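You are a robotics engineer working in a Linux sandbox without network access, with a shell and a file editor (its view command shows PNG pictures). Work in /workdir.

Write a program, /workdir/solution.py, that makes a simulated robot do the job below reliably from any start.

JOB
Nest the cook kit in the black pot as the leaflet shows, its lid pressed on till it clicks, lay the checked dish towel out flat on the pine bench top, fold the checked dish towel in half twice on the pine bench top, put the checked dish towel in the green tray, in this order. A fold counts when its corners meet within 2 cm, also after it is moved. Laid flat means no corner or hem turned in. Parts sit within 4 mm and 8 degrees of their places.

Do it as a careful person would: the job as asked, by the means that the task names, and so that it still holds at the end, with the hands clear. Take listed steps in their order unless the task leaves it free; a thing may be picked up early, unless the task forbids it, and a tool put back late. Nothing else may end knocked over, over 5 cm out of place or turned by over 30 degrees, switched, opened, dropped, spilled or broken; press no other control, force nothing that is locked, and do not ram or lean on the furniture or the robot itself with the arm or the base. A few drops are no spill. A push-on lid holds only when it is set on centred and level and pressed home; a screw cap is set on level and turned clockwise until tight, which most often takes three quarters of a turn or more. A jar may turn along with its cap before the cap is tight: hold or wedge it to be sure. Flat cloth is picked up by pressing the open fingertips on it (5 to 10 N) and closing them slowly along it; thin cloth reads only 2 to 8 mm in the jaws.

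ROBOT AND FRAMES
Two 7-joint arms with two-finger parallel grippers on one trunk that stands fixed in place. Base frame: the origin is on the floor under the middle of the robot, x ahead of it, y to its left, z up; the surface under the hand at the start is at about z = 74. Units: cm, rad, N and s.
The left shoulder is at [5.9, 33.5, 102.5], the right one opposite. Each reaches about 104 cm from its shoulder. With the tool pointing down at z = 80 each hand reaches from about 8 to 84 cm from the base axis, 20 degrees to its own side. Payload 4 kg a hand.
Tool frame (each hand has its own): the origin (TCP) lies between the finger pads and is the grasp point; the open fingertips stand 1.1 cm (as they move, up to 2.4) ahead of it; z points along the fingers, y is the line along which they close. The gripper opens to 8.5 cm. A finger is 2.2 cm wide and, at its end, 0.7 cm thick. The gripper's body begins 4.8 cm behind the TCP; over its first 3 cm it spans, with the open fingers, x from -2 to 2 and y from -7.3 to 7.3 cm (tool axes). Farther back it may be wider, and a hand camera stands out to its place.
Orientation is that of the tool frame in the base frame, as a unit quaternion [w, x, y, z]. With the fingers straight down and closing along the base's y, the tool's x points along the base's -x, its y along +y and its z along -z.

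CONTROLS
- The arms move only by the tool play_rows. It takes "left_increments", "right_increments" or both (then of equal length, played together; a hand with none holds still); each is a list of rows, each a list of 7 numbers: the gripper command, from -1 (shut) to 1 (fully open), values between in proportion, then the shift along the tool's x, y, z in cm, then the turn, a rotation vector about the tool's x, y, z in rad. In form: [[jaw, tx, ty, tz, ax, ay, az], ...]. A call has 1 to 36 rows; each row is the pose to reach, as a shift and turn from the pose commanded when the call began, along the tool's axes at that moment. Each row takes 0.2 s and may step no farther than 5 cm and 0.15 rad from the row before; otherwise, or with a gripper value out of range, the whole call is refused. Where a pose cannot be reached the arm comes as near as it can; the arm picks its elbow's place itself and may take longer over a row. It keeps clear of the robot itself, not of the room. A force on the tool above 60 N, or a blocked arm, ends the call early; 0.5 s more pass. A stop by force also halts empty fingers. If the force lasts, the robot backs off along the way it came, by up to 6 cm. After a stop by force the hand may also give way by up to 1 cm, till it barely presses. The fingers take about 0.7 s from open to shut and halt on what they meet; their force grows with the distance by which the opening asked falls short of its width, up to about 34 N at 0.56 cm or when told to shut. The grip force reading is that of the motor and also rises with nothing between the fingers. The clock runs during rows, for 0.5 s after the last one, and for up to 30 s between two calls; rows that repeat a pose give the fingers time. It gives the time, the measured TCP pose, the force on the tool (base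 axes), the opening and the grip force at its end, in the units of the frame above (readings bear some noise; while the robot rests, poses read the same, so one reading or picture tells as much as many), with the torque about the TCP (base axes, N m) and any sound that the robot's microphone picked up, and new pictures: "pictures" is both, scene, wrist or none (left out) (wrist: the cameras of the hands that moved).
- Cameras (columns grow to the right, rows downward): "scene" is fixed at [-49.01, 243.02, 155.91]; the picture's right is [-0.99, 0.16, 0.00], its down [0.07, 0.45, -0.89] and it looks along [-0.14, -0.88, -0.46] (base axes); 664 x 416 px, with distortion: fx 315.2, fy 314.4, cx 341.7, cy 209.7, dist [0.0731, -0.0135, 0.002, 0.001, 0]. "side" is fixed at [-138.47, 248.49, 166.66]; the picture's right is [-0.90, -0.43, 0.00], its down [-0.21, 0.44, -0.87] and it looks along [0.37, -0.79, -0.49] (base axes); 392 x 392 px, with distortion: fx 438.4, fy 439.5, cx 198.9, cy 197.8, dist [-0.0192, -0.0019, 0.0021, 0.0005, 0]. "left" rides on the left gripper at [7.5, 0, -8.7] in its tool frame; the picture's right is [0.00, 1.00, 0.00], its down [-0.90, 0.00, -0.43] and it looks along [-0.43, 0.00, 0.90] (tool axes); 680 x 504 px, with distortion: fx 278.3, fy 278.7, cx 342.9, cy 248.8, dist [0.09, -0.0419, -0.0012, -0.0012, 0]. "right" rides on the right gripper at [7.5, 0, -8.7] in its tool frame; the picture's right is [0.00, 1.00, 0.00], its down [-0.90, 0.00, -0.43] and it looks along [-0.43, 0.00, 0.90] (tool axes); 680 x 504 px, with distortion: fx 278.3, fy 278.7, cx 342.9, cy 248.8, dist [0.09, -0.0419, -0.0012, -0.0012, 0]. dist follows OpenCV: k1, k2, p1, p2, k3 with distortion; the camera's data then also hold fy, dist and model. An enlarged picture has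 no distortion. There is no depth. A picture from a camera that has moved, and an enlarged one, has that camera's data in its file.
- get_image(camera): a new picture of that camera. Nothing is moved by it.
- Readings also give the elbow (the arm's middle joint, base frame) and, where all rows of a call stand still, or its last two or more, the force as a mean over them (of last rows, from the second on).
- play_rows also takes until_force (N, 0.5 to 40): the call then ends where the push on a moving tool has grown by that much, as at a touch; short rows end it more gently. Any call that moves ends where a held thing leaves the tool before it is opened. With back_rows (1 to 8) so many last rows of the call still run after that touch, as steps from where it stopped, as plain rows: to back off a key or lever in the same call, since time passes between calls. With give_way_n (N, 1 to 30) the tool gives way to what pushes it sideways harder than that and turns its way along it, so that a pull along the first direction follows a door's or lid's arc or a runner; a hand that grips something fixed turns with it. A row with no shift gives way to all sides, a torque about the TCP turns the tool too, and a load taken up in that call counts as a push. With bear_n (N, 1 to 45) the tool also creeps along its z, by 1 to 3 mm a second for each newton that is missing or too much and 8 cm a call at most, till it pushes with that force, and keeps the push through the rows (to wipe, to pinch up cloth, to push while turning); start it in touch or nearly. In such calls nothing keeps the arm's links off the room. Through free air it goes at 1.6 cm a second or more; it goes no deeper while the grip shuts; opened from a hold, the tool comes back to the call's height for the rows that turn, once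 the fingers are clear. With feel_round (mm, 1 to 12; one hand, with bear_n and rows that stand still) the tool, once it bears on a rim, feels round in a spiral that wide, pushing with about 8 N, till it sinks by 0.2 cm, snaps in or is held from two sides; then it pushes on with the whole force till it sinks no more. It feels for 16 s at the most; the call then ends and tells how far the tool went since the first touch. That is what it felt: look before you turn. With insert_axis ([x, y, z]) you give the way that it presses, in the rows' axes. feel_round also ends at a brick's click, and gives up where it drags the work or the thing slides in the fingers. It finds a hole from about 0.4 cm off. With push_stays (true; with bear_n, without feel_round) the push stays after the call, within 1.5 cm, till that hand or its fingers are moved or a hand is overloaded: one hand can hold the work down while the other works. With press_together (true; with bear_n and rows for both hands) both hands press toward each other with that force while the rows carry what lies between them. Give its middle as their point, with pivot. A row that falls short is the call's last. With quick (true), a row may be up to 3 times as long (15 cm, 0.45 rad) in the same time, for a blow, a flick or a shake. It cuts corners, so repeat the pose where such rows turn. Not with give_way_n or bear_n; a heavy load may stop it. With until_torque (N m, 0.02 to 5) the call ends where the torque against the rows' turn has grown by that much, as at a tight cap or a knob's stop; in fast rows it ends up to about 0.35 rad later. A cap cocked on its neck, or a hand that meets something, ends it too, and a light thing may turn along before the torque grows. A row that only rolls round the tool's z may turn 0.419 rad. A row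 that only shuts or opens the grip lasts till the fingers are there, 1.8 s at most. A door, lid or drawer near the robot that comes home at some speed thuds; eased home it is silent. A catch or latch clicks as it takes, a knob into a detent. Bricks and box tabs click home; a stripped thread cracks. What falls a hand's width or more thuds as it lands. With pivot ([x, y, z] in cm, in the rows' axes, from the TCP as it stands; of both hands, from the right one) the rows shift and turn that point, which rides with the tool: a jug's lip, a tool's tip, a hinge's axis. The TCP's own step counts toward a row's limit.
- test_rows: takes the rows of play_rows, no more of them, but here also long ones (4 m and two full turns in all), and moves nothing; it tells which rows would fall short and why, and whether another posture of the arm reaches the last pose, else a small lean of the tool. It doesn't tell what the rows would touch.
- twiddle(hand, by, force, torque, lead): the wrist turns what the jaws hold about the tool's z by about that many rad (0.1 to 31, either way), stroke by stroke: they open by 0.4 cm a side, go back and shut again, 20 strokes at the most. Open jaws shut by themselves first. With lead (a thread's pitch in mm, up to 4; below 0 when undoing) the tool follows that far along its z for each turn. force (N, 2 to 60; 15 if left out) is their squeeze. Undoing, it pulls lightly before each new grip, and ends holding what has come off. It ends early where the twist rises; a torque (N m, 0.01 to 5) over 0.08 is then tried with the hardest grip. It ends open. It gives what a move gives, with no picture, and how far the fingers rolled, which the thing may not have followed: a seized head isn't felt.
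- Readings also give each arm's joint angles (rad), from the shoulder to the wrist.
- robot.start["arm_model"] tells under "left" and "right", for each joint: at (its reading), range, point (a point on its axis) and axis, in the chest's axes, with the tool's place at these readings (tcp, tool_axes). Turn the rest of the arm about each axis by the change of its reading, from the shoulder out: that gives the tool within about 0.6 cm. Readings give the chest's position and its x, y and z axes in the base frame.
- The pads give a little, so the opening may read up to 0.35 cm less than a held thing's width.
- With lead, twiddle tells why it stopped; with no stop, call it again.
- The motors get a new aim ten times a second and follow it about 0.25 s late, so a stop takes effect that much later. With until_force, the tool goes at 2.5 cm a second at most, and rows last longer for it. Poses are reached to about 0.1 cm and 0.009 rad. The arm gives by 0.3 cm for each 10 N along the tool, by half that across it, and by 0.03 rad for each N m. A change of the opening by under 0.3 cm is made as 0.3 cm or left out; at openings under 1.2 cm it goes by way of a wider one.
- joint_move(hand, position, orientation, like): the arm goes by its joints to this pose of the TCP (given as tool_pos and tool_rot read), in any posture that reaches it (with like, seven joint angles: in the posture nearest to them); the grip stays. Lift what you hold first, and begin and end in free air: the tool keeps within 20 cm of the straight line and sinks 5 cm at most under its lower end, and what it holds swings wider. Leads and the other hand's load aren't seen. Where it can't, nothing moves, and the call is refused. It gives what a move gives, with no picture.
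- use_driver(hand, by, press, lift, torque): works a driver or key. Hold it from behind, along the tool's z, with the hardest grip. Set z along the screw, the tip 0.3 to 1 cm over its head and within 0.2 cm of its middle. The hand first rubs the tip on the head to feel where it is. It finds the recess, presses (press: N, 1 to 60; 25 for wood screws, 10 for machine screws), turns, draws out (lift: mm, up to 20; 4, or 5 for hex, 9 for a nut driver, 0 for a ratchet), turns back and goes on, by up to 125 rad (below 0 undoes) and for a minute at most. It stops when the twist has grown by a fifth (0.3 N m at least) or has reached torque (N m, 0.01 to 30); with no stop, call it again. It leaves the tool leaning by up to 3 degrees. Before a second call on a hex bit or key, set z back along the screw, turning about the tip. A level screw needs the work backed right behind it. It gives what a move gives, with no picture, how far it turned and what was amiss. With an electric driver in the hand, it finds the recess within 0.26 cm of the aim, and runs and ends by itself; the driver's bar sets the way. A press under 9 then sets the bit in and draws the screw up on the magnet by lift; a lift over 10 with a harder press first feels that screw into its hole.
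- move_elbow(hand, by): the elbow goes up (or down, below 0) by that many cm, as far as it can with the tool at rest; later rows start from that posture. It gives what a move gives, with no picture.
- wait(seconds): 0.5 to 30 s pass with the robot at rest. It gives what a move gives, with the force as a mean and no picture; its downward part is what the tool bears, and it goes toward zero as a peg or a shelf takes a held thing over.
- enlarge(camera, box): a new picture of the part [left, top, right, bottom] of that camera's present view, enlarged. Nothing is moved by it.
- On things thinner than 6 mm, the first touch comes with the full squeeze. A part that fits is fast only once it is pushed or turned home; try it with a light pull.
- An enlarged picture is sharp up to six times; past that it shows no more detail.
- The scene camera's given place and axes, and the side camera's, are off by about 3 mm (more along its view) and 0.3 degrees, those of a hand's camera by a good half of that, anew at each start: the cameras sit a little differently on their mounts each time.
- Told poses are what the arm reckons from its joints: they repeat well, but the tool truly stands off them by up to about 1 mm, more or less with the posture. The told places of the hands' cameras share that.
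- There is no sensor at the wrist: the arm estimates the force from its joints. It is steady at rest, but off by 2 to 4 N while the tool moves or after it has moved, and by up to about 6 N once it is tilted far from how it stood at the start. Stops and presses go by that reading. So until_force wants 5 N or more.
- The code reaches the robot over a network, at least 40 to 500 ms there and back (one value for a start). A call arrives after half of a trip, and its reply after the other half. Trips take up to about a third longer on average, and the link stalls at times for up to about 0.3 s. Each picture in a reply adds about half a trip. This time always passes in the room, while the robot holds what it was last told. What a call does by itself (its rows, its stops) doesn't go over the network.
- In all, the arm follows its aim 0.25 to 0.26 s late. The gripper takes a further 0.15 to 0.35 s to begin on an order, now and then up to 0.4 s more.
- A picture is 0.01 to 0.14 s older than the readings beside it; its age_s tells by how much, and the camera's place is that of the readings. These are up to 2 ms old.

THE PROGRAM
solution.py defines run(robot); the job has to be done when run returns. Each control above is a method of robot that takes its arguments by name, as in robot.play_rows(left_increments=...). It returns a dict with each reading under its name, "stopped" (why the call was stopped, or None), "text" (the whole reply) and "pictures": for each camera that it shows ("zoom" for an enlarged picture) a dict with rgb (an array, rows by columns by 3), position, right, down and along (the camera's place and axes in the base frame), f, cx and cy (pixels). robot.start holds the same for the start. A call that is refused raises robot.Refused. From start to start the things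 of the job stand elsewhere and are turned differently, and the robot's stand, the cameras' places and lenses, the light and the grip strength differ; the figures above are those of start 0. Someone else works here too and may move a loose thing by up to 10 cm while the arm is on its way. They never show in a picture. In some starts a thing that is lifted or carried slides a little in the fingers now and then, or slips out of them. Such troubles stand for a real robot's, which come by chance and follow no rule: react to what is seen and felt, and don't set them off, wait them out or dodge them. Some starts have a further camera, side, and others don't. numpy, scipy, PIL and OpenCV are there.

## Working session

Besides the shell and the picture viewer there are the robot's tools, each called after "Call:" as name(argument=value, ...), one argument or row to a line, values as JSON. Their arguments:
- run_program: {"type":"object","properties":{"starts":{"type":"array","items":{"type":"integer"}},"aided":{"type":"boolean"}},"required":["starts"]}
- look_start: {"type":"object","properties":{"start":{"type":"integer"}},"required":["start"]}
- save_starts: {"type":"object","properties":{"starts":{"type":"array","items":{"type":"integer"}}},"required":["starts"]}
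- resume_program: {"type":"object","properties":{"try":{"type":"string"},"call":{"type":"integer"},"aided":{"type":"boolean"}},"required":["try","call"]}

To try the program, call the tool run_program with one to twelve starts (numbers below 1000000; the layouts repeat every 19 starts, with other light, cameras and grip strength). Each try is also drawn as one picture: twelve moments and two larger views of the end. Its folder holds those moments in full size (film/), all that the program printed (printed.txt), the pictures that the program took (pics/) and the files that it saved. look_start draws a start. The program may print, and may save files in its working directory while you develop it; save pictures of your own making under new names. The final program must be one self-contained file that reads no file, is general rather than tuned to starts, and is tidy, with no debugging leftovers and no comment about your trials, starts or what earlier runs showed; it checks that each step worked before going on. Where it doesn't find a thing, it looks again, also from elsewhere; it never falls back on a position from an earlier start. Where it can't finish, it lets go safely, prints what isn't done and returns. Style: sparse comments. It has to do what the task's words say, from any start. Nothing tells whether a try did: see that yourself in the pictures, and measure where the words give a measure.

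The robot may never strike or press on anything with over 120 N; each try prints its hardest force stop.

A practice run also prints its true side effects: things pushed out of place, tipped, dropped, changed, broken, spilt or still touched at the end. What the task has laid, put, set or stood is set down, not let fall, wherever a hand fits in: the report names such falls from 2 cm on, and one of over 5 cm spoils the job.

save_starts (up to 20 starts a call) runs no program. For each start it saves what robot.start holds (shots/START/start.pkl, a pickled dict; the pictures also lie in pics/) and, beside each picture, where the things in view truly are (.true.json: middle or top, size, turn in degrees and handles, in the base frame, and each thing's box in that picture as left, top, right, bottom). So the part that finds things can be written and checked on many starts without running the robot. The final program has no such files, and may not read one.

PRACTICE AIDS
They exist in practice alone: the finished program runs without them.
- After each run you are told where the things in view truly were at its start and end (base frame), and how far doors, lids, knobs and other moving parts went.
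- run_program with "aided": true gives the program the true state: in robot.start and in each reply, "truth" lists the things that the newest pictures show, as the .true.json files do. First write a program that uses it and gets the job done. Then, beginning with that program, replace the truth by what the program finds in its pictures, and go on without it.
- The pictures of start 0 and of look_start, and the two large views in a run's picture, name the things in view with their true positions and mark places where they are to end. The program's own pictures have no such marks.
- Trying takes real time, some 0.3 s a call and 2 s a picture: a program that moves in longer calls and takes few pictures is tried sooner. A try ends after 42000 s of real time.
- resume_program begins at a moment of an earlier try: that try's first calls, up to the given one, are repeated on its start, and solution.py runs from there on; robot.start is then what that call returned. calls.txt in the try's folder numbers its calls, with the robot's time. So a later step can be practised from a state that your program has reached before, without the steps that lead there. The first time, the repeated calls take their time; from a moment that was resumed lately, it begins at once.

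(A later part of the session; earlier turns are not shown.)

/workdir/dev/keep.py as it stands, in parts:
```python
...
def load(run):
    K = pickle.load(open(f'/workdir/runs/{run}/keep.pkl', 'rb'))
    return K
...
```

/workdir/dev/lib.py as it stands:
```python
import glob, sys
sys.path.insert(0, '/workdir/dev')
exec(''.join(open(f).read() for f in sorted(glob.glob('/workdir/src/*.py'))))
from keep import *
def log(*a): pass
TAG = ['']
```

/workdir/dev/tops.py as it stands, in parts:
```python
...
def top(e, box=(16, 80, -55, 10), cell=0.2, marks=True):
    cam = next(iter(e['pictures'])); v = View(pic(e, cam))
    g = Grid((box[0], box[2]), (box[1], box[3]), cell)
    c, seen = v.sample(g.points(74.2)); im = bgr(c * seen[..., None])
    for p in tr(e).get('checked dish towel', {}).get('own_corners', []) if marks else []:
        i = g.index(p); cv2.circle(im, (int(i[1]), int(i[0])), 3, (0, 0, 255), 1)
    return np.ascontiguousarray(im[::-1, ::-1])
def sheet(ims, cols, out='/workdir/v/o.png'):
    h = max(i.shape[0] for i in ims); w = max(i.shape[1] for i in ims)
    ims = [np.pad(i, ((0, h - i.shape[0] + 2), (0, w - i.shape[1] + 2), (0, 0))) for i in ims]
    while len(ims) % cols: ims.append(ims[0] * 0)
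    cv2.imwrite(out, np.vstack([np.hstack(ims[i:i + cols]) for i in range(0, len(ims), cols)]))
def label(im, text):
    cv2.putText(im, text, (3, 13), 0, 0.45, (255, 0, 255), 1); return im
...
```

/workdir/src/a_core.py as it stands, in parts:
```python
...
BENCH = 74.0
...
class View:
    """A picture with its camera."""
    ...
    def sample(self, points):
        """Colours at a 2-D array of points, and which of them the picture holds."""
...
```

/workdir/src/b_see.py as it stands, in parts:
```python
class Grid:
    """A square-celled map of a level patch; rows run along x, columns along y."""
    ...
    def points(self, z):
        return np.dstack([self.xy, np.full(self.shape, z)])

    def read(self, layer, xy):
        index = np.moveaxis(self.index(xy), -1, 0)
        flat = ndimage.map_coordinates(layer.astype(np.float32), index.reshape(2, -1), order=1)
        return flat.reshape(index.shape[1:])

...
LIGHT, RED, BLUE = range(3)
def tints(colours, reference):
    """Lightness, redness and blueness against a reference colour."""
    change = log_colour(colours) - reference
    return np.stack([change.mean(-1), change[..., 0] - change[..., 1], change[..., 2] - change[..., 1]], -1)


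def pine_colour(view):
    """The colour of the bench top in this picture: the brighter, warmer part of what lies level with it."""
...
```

View /workdir/v/o.png

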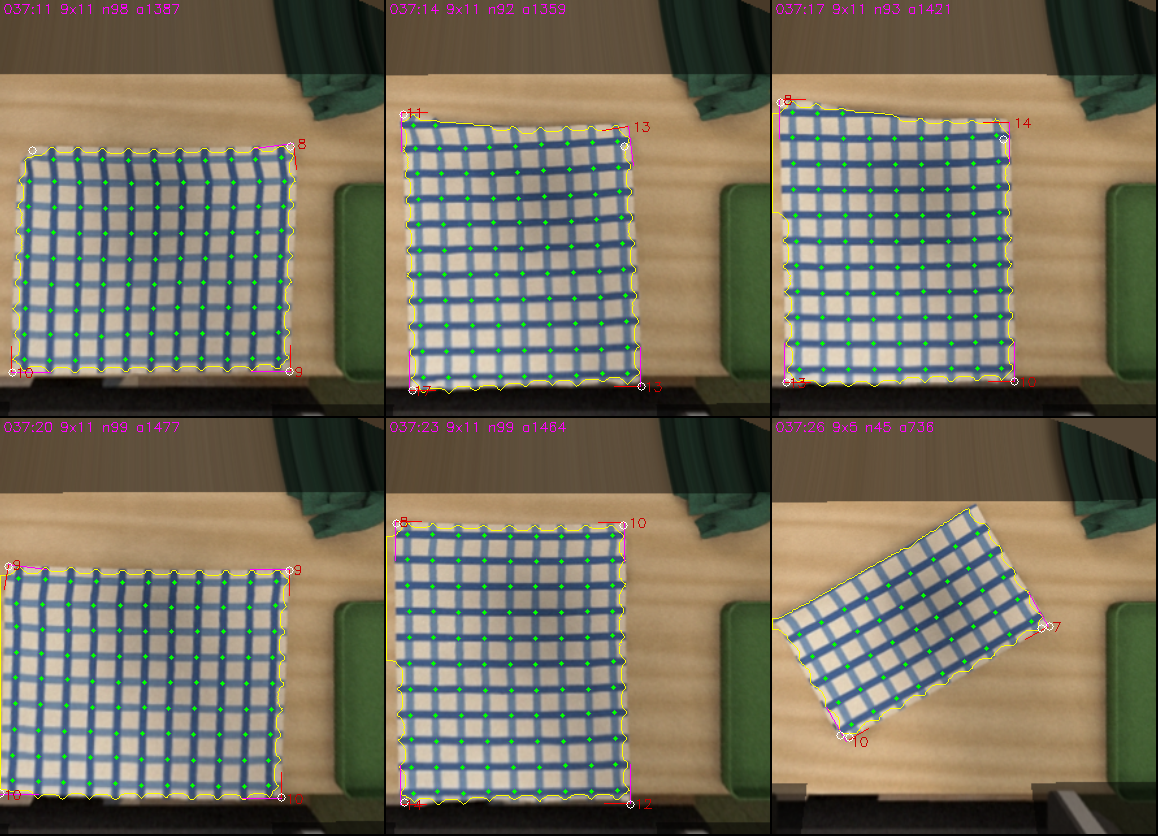

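```bash
cd /workdir && python3 - <<'E'
exec(open('/workdir/dev/tops.py').read().split("if __name__")[0])
K=load('037_start5')
ims=[label(top(K[29],(28,68,-35,5),0.08),'29'), label(top(K[33],(22,62,-68,-28),0.08),'33')]
sheet(ims,2)
E
ls runs/037_start5/film
```

```text
00_0s.png
01_30s.png
02_56s.png
03_85s.png
04_114s.png
05_147s.png
06_202s.png
07_256s.png
08_322s.png
09_411s.png
10_510s.png
11_615s.png
```

View /workdir/v/o.png

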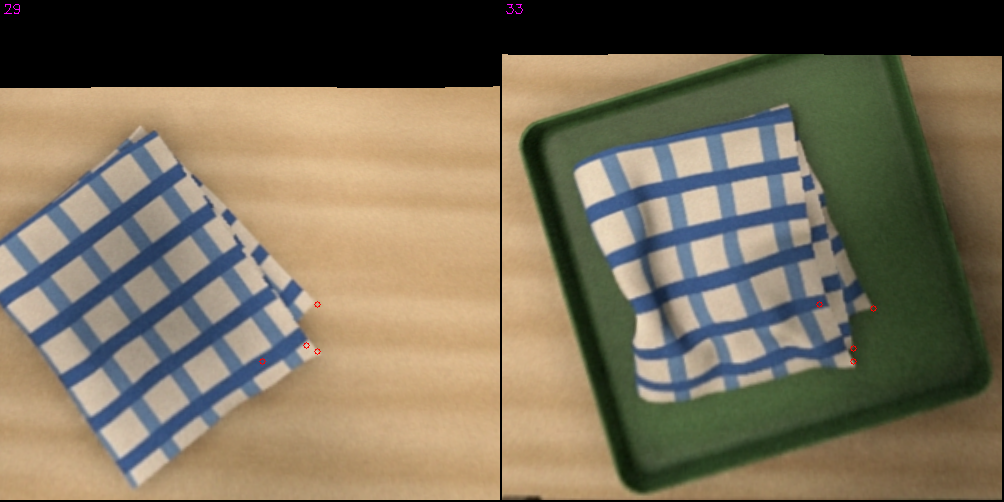

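```bash
cd /workdir && python3 - <<'E'
exec(open('/workdir/dev/tops.py').read().split("if __name__")[0])
ims=[]
for R in ('037_start5','037_start10'):
    K=load(R)
    ims.append(label(bgr(pic(K[2])),R))
    ims.append(label(top(K[2],(5,95,-75,35),0.18),'2'))
sheet(ims,2)
E
head -12 runs/037_start10/log.txt | cut -c1-200; python3 -c "
import json;print([ (t['name'],{k:v for k,v in t.items() if k in('top','size','centre')}) for t in json.load(open([__import__('glob').glob('/workdir/shots/10/**/*scene*.true.json',recursive=True)][0][0])) if 'bench' in t['name'] or 'board' in t['name']])" 2>&1 | tail -1
```

```text
[0 0s p0] {'tilt1': 0.3, 'tilt2': 0.0, 'inset': 4.0, 'ridge': 1.5707963267948966}
[5 20s p2] bench 19.50 1.21 0.98 0.30
[8 27s p3]   tray [49.58, -47.44] [28.85, 21.97] -10.12 true [52.7, -47.8, 74.4] -100.00
[10 29s p4]   tray [48.82, -49.06] [26.08, 21.67] -8.13 true [52.7, -47.8, 74.4] -100.00
[12 31s p5]   tray [49.35, -47.51] [29.3, 21.77] -9.46 true [52.7, -47.8, 74.4] -100.00
[14 34s p6]   tray [52.99, -48.0] [28.83, 28.77] -10.22 true [52.7, -47.8, 74.4] -100.00
[16 35s p7]   tray [52.94, -47.96] [28.98, 28.76] -10.01 true [52.7, -47.8, 74.4] -100.00
[16 35s p7] Traceback (most recent call last):
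  File "solution.py", line 1486, in run
    body(SPY[0])
    ~~~~^^^^^^^^
  File "solution.py", line 1514, in body
TypeError: string indices must be integers, not 'str'
```

View /workdir/v/o.png

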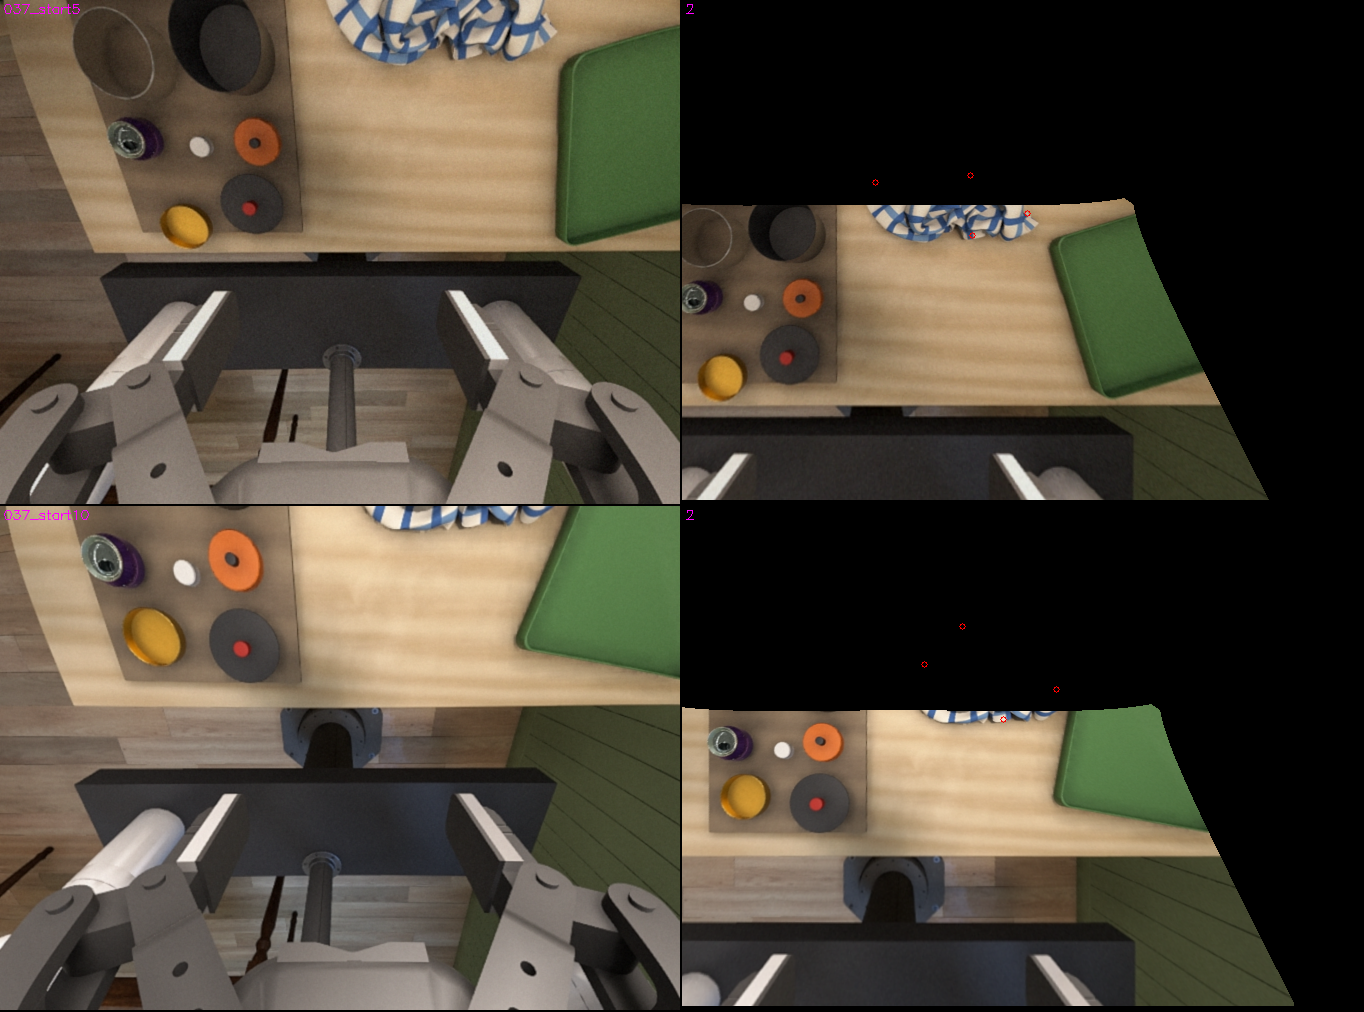

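```bash
cd /workdir && python3 - <<'E'
exec(open('/workdir/dev/tops.py').read().split("if __name__")[0])
import glob
out={}
for R in sorted(os.listdir('runs')):
    if not os.path.exists(f'runs/{R}/keep.pkl'): continue
    try: K=load(R)
    except Exception as ex: print(R,'bad'); continue
    for i,e in enumerate(K[:4]):
        if e.get('tag')=='bench' and 'right' in e['pictures']:
            out[R.split('_')[1]]=(e,tr(K[0]))
print(len(out),list(out))
pickle.dump(out,open('dev/bench.pkl','wb'))
ims=[label(top(e,(10,95,-85,35),0.42,False),k) for k,(e,t) in list(out.items())[:20]]
sheet(ims,5)
print(list(t for t in next(iter(out.values()))[1]))
E
```

```text
18 ['start1', 'start10', 'start11', 'start13', 'start14', 'start15', 'start17', 'start18', 'start2', 'start3', 'start5', 'start8', 'start41', 'start42', 'start44', 'start45', 'start47', 'start49']
['windscreen ring', 'brass dish', 'purple can stove', 'orange flame cover', 'white fuel measure', 'billy lid', 'checked dish towel', 'pine bench top', 'camp tray', 'cook kit board', 'black billy pot', 'green tray']
```

View /workdir/v/o.png

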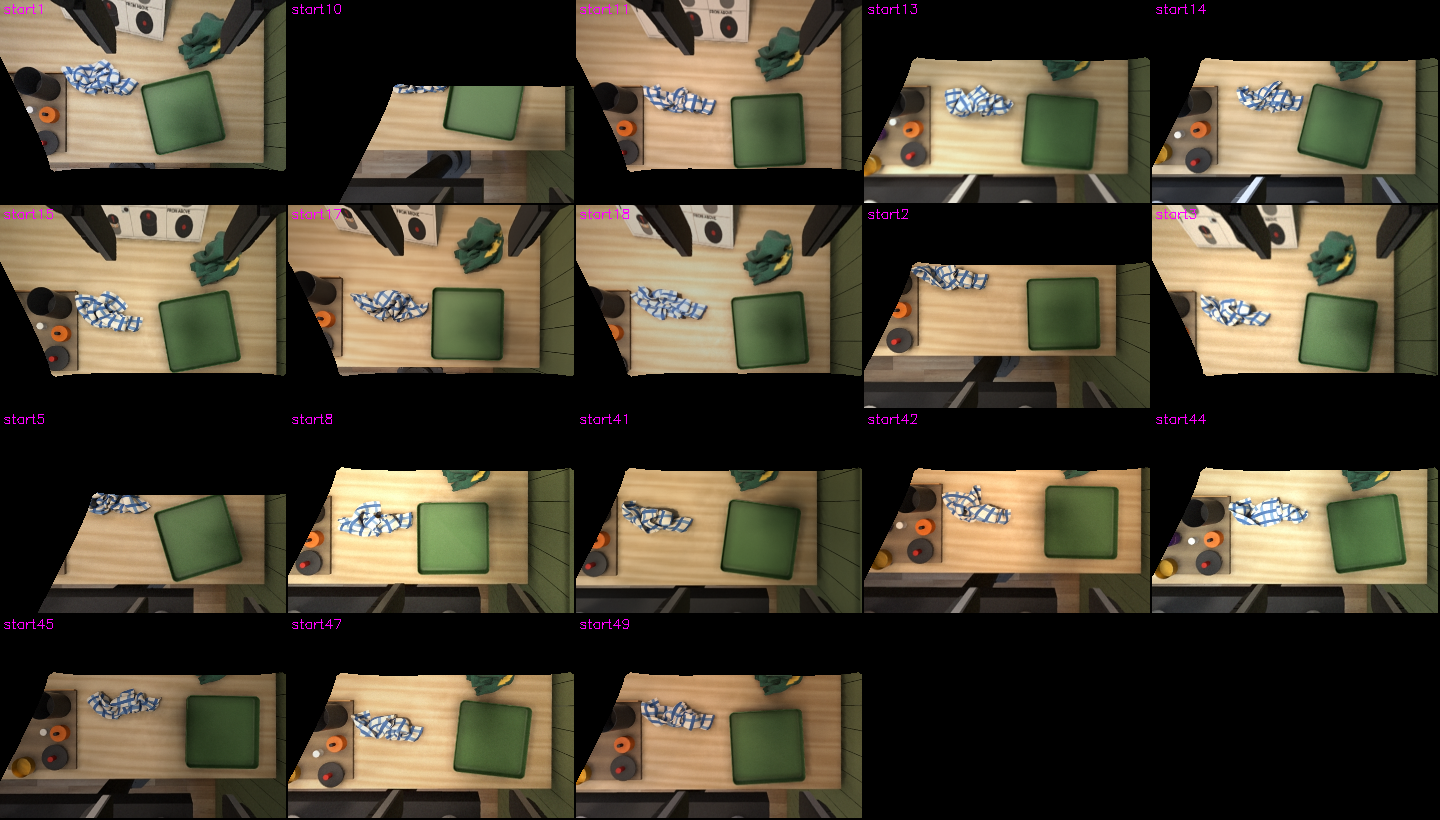

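```bash
cd /workdir && python3 - <<'E'
exec(open('/workdir/dev/tops.py').read().split("if __name__")[0])
out=pickle.load(open('dev/bench.pkl','rb'))
K=load('037_start5'); out['s5b']=(K[2],tr(K[0])); K=load('037_start10'); out['s10b']=(K[2],tr(K[0]))
def brightening(view, pine, grid, axis):
    colours, seen = view.sample(grid.points(BENCH))
    light = np.where(seen, tints(colours, pine)[..., LIGHT], np.nan)
    change = np.roll(light, -3, axis) - np.roll(light, 3, axis)
    profile = np.median(np.nan_to_num(change), axis=1 - axis)
    profile[:3] = profile[-3:] = 0
    return ndimage.uniform_filter1d(profile, 3)
for k,(e,t) in out.items():
    v=View(pic(e)); 
    if v.axes[2][0]>0: continue
    pot=np.array(t['black billy pot']['centre'][:2]); pine=pine_colour(v)
    grid = Grid((10, pot[1] - 55), (50, pot[1] - 8), 0.25)
    rise=brightening(v,pine,grid,0)
    pk=[(round(grid.xy[i,0,0],2),round(float(rise[i]),2)) for i in range(1,len(rise)-1) if rise[i]>0.1 and rise[i]>=rise[i-1] and rise[i]>rise[i+1]]
    print(k, np.round(pot-[30.3,6.8],1), pk)
E
```

```text
start10 [32.  2.] [(np.float64(20.0), 1.11), (np.float64(31.75), 0.33)]
start13 [22.  7.] [(np.float64(21.0), 1.1)]
start14 [22.  7.] [(np.float64(20.75), 1.42)]
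start2 [32. 12.] [(np.float64(20.75), 1.06), (np.float64(31.75), 0.77)]
start5 [22.  7.] [(np.float64(20.0), 1.26), (np.float64(21.75), 0.44)]
start8 [22. 17.] [(np.float64(21.0), 1.47)]
start41 [22. 17.] [(np.float64(20.25), 1.42)]
start42 [27.  2.] [(np.float64(20.25), 1.28), (np.float64(26.5), 0.69)]
start44 [22.  2.] [(np.float64(21.0), 1.46), (np.float64(22.25), 0.47)]
start45 [27.  2.] [(np.float64(20.0), 1.25), (np.float64(26.5), 0.6)]
start47 [22.  7.] [(np.float64(21.0), 1.44)]
start49 [22.  7.] [(np.float64(20.75), 1.32)]
s5b [22.  7.] [(np.float64(20.0), 0.92), (np.float64(22.0), 0.84)]
s10b [32.  2.] [(np.float64(19.5), 0.93), (np.float64(32.0), 0.8)]
```

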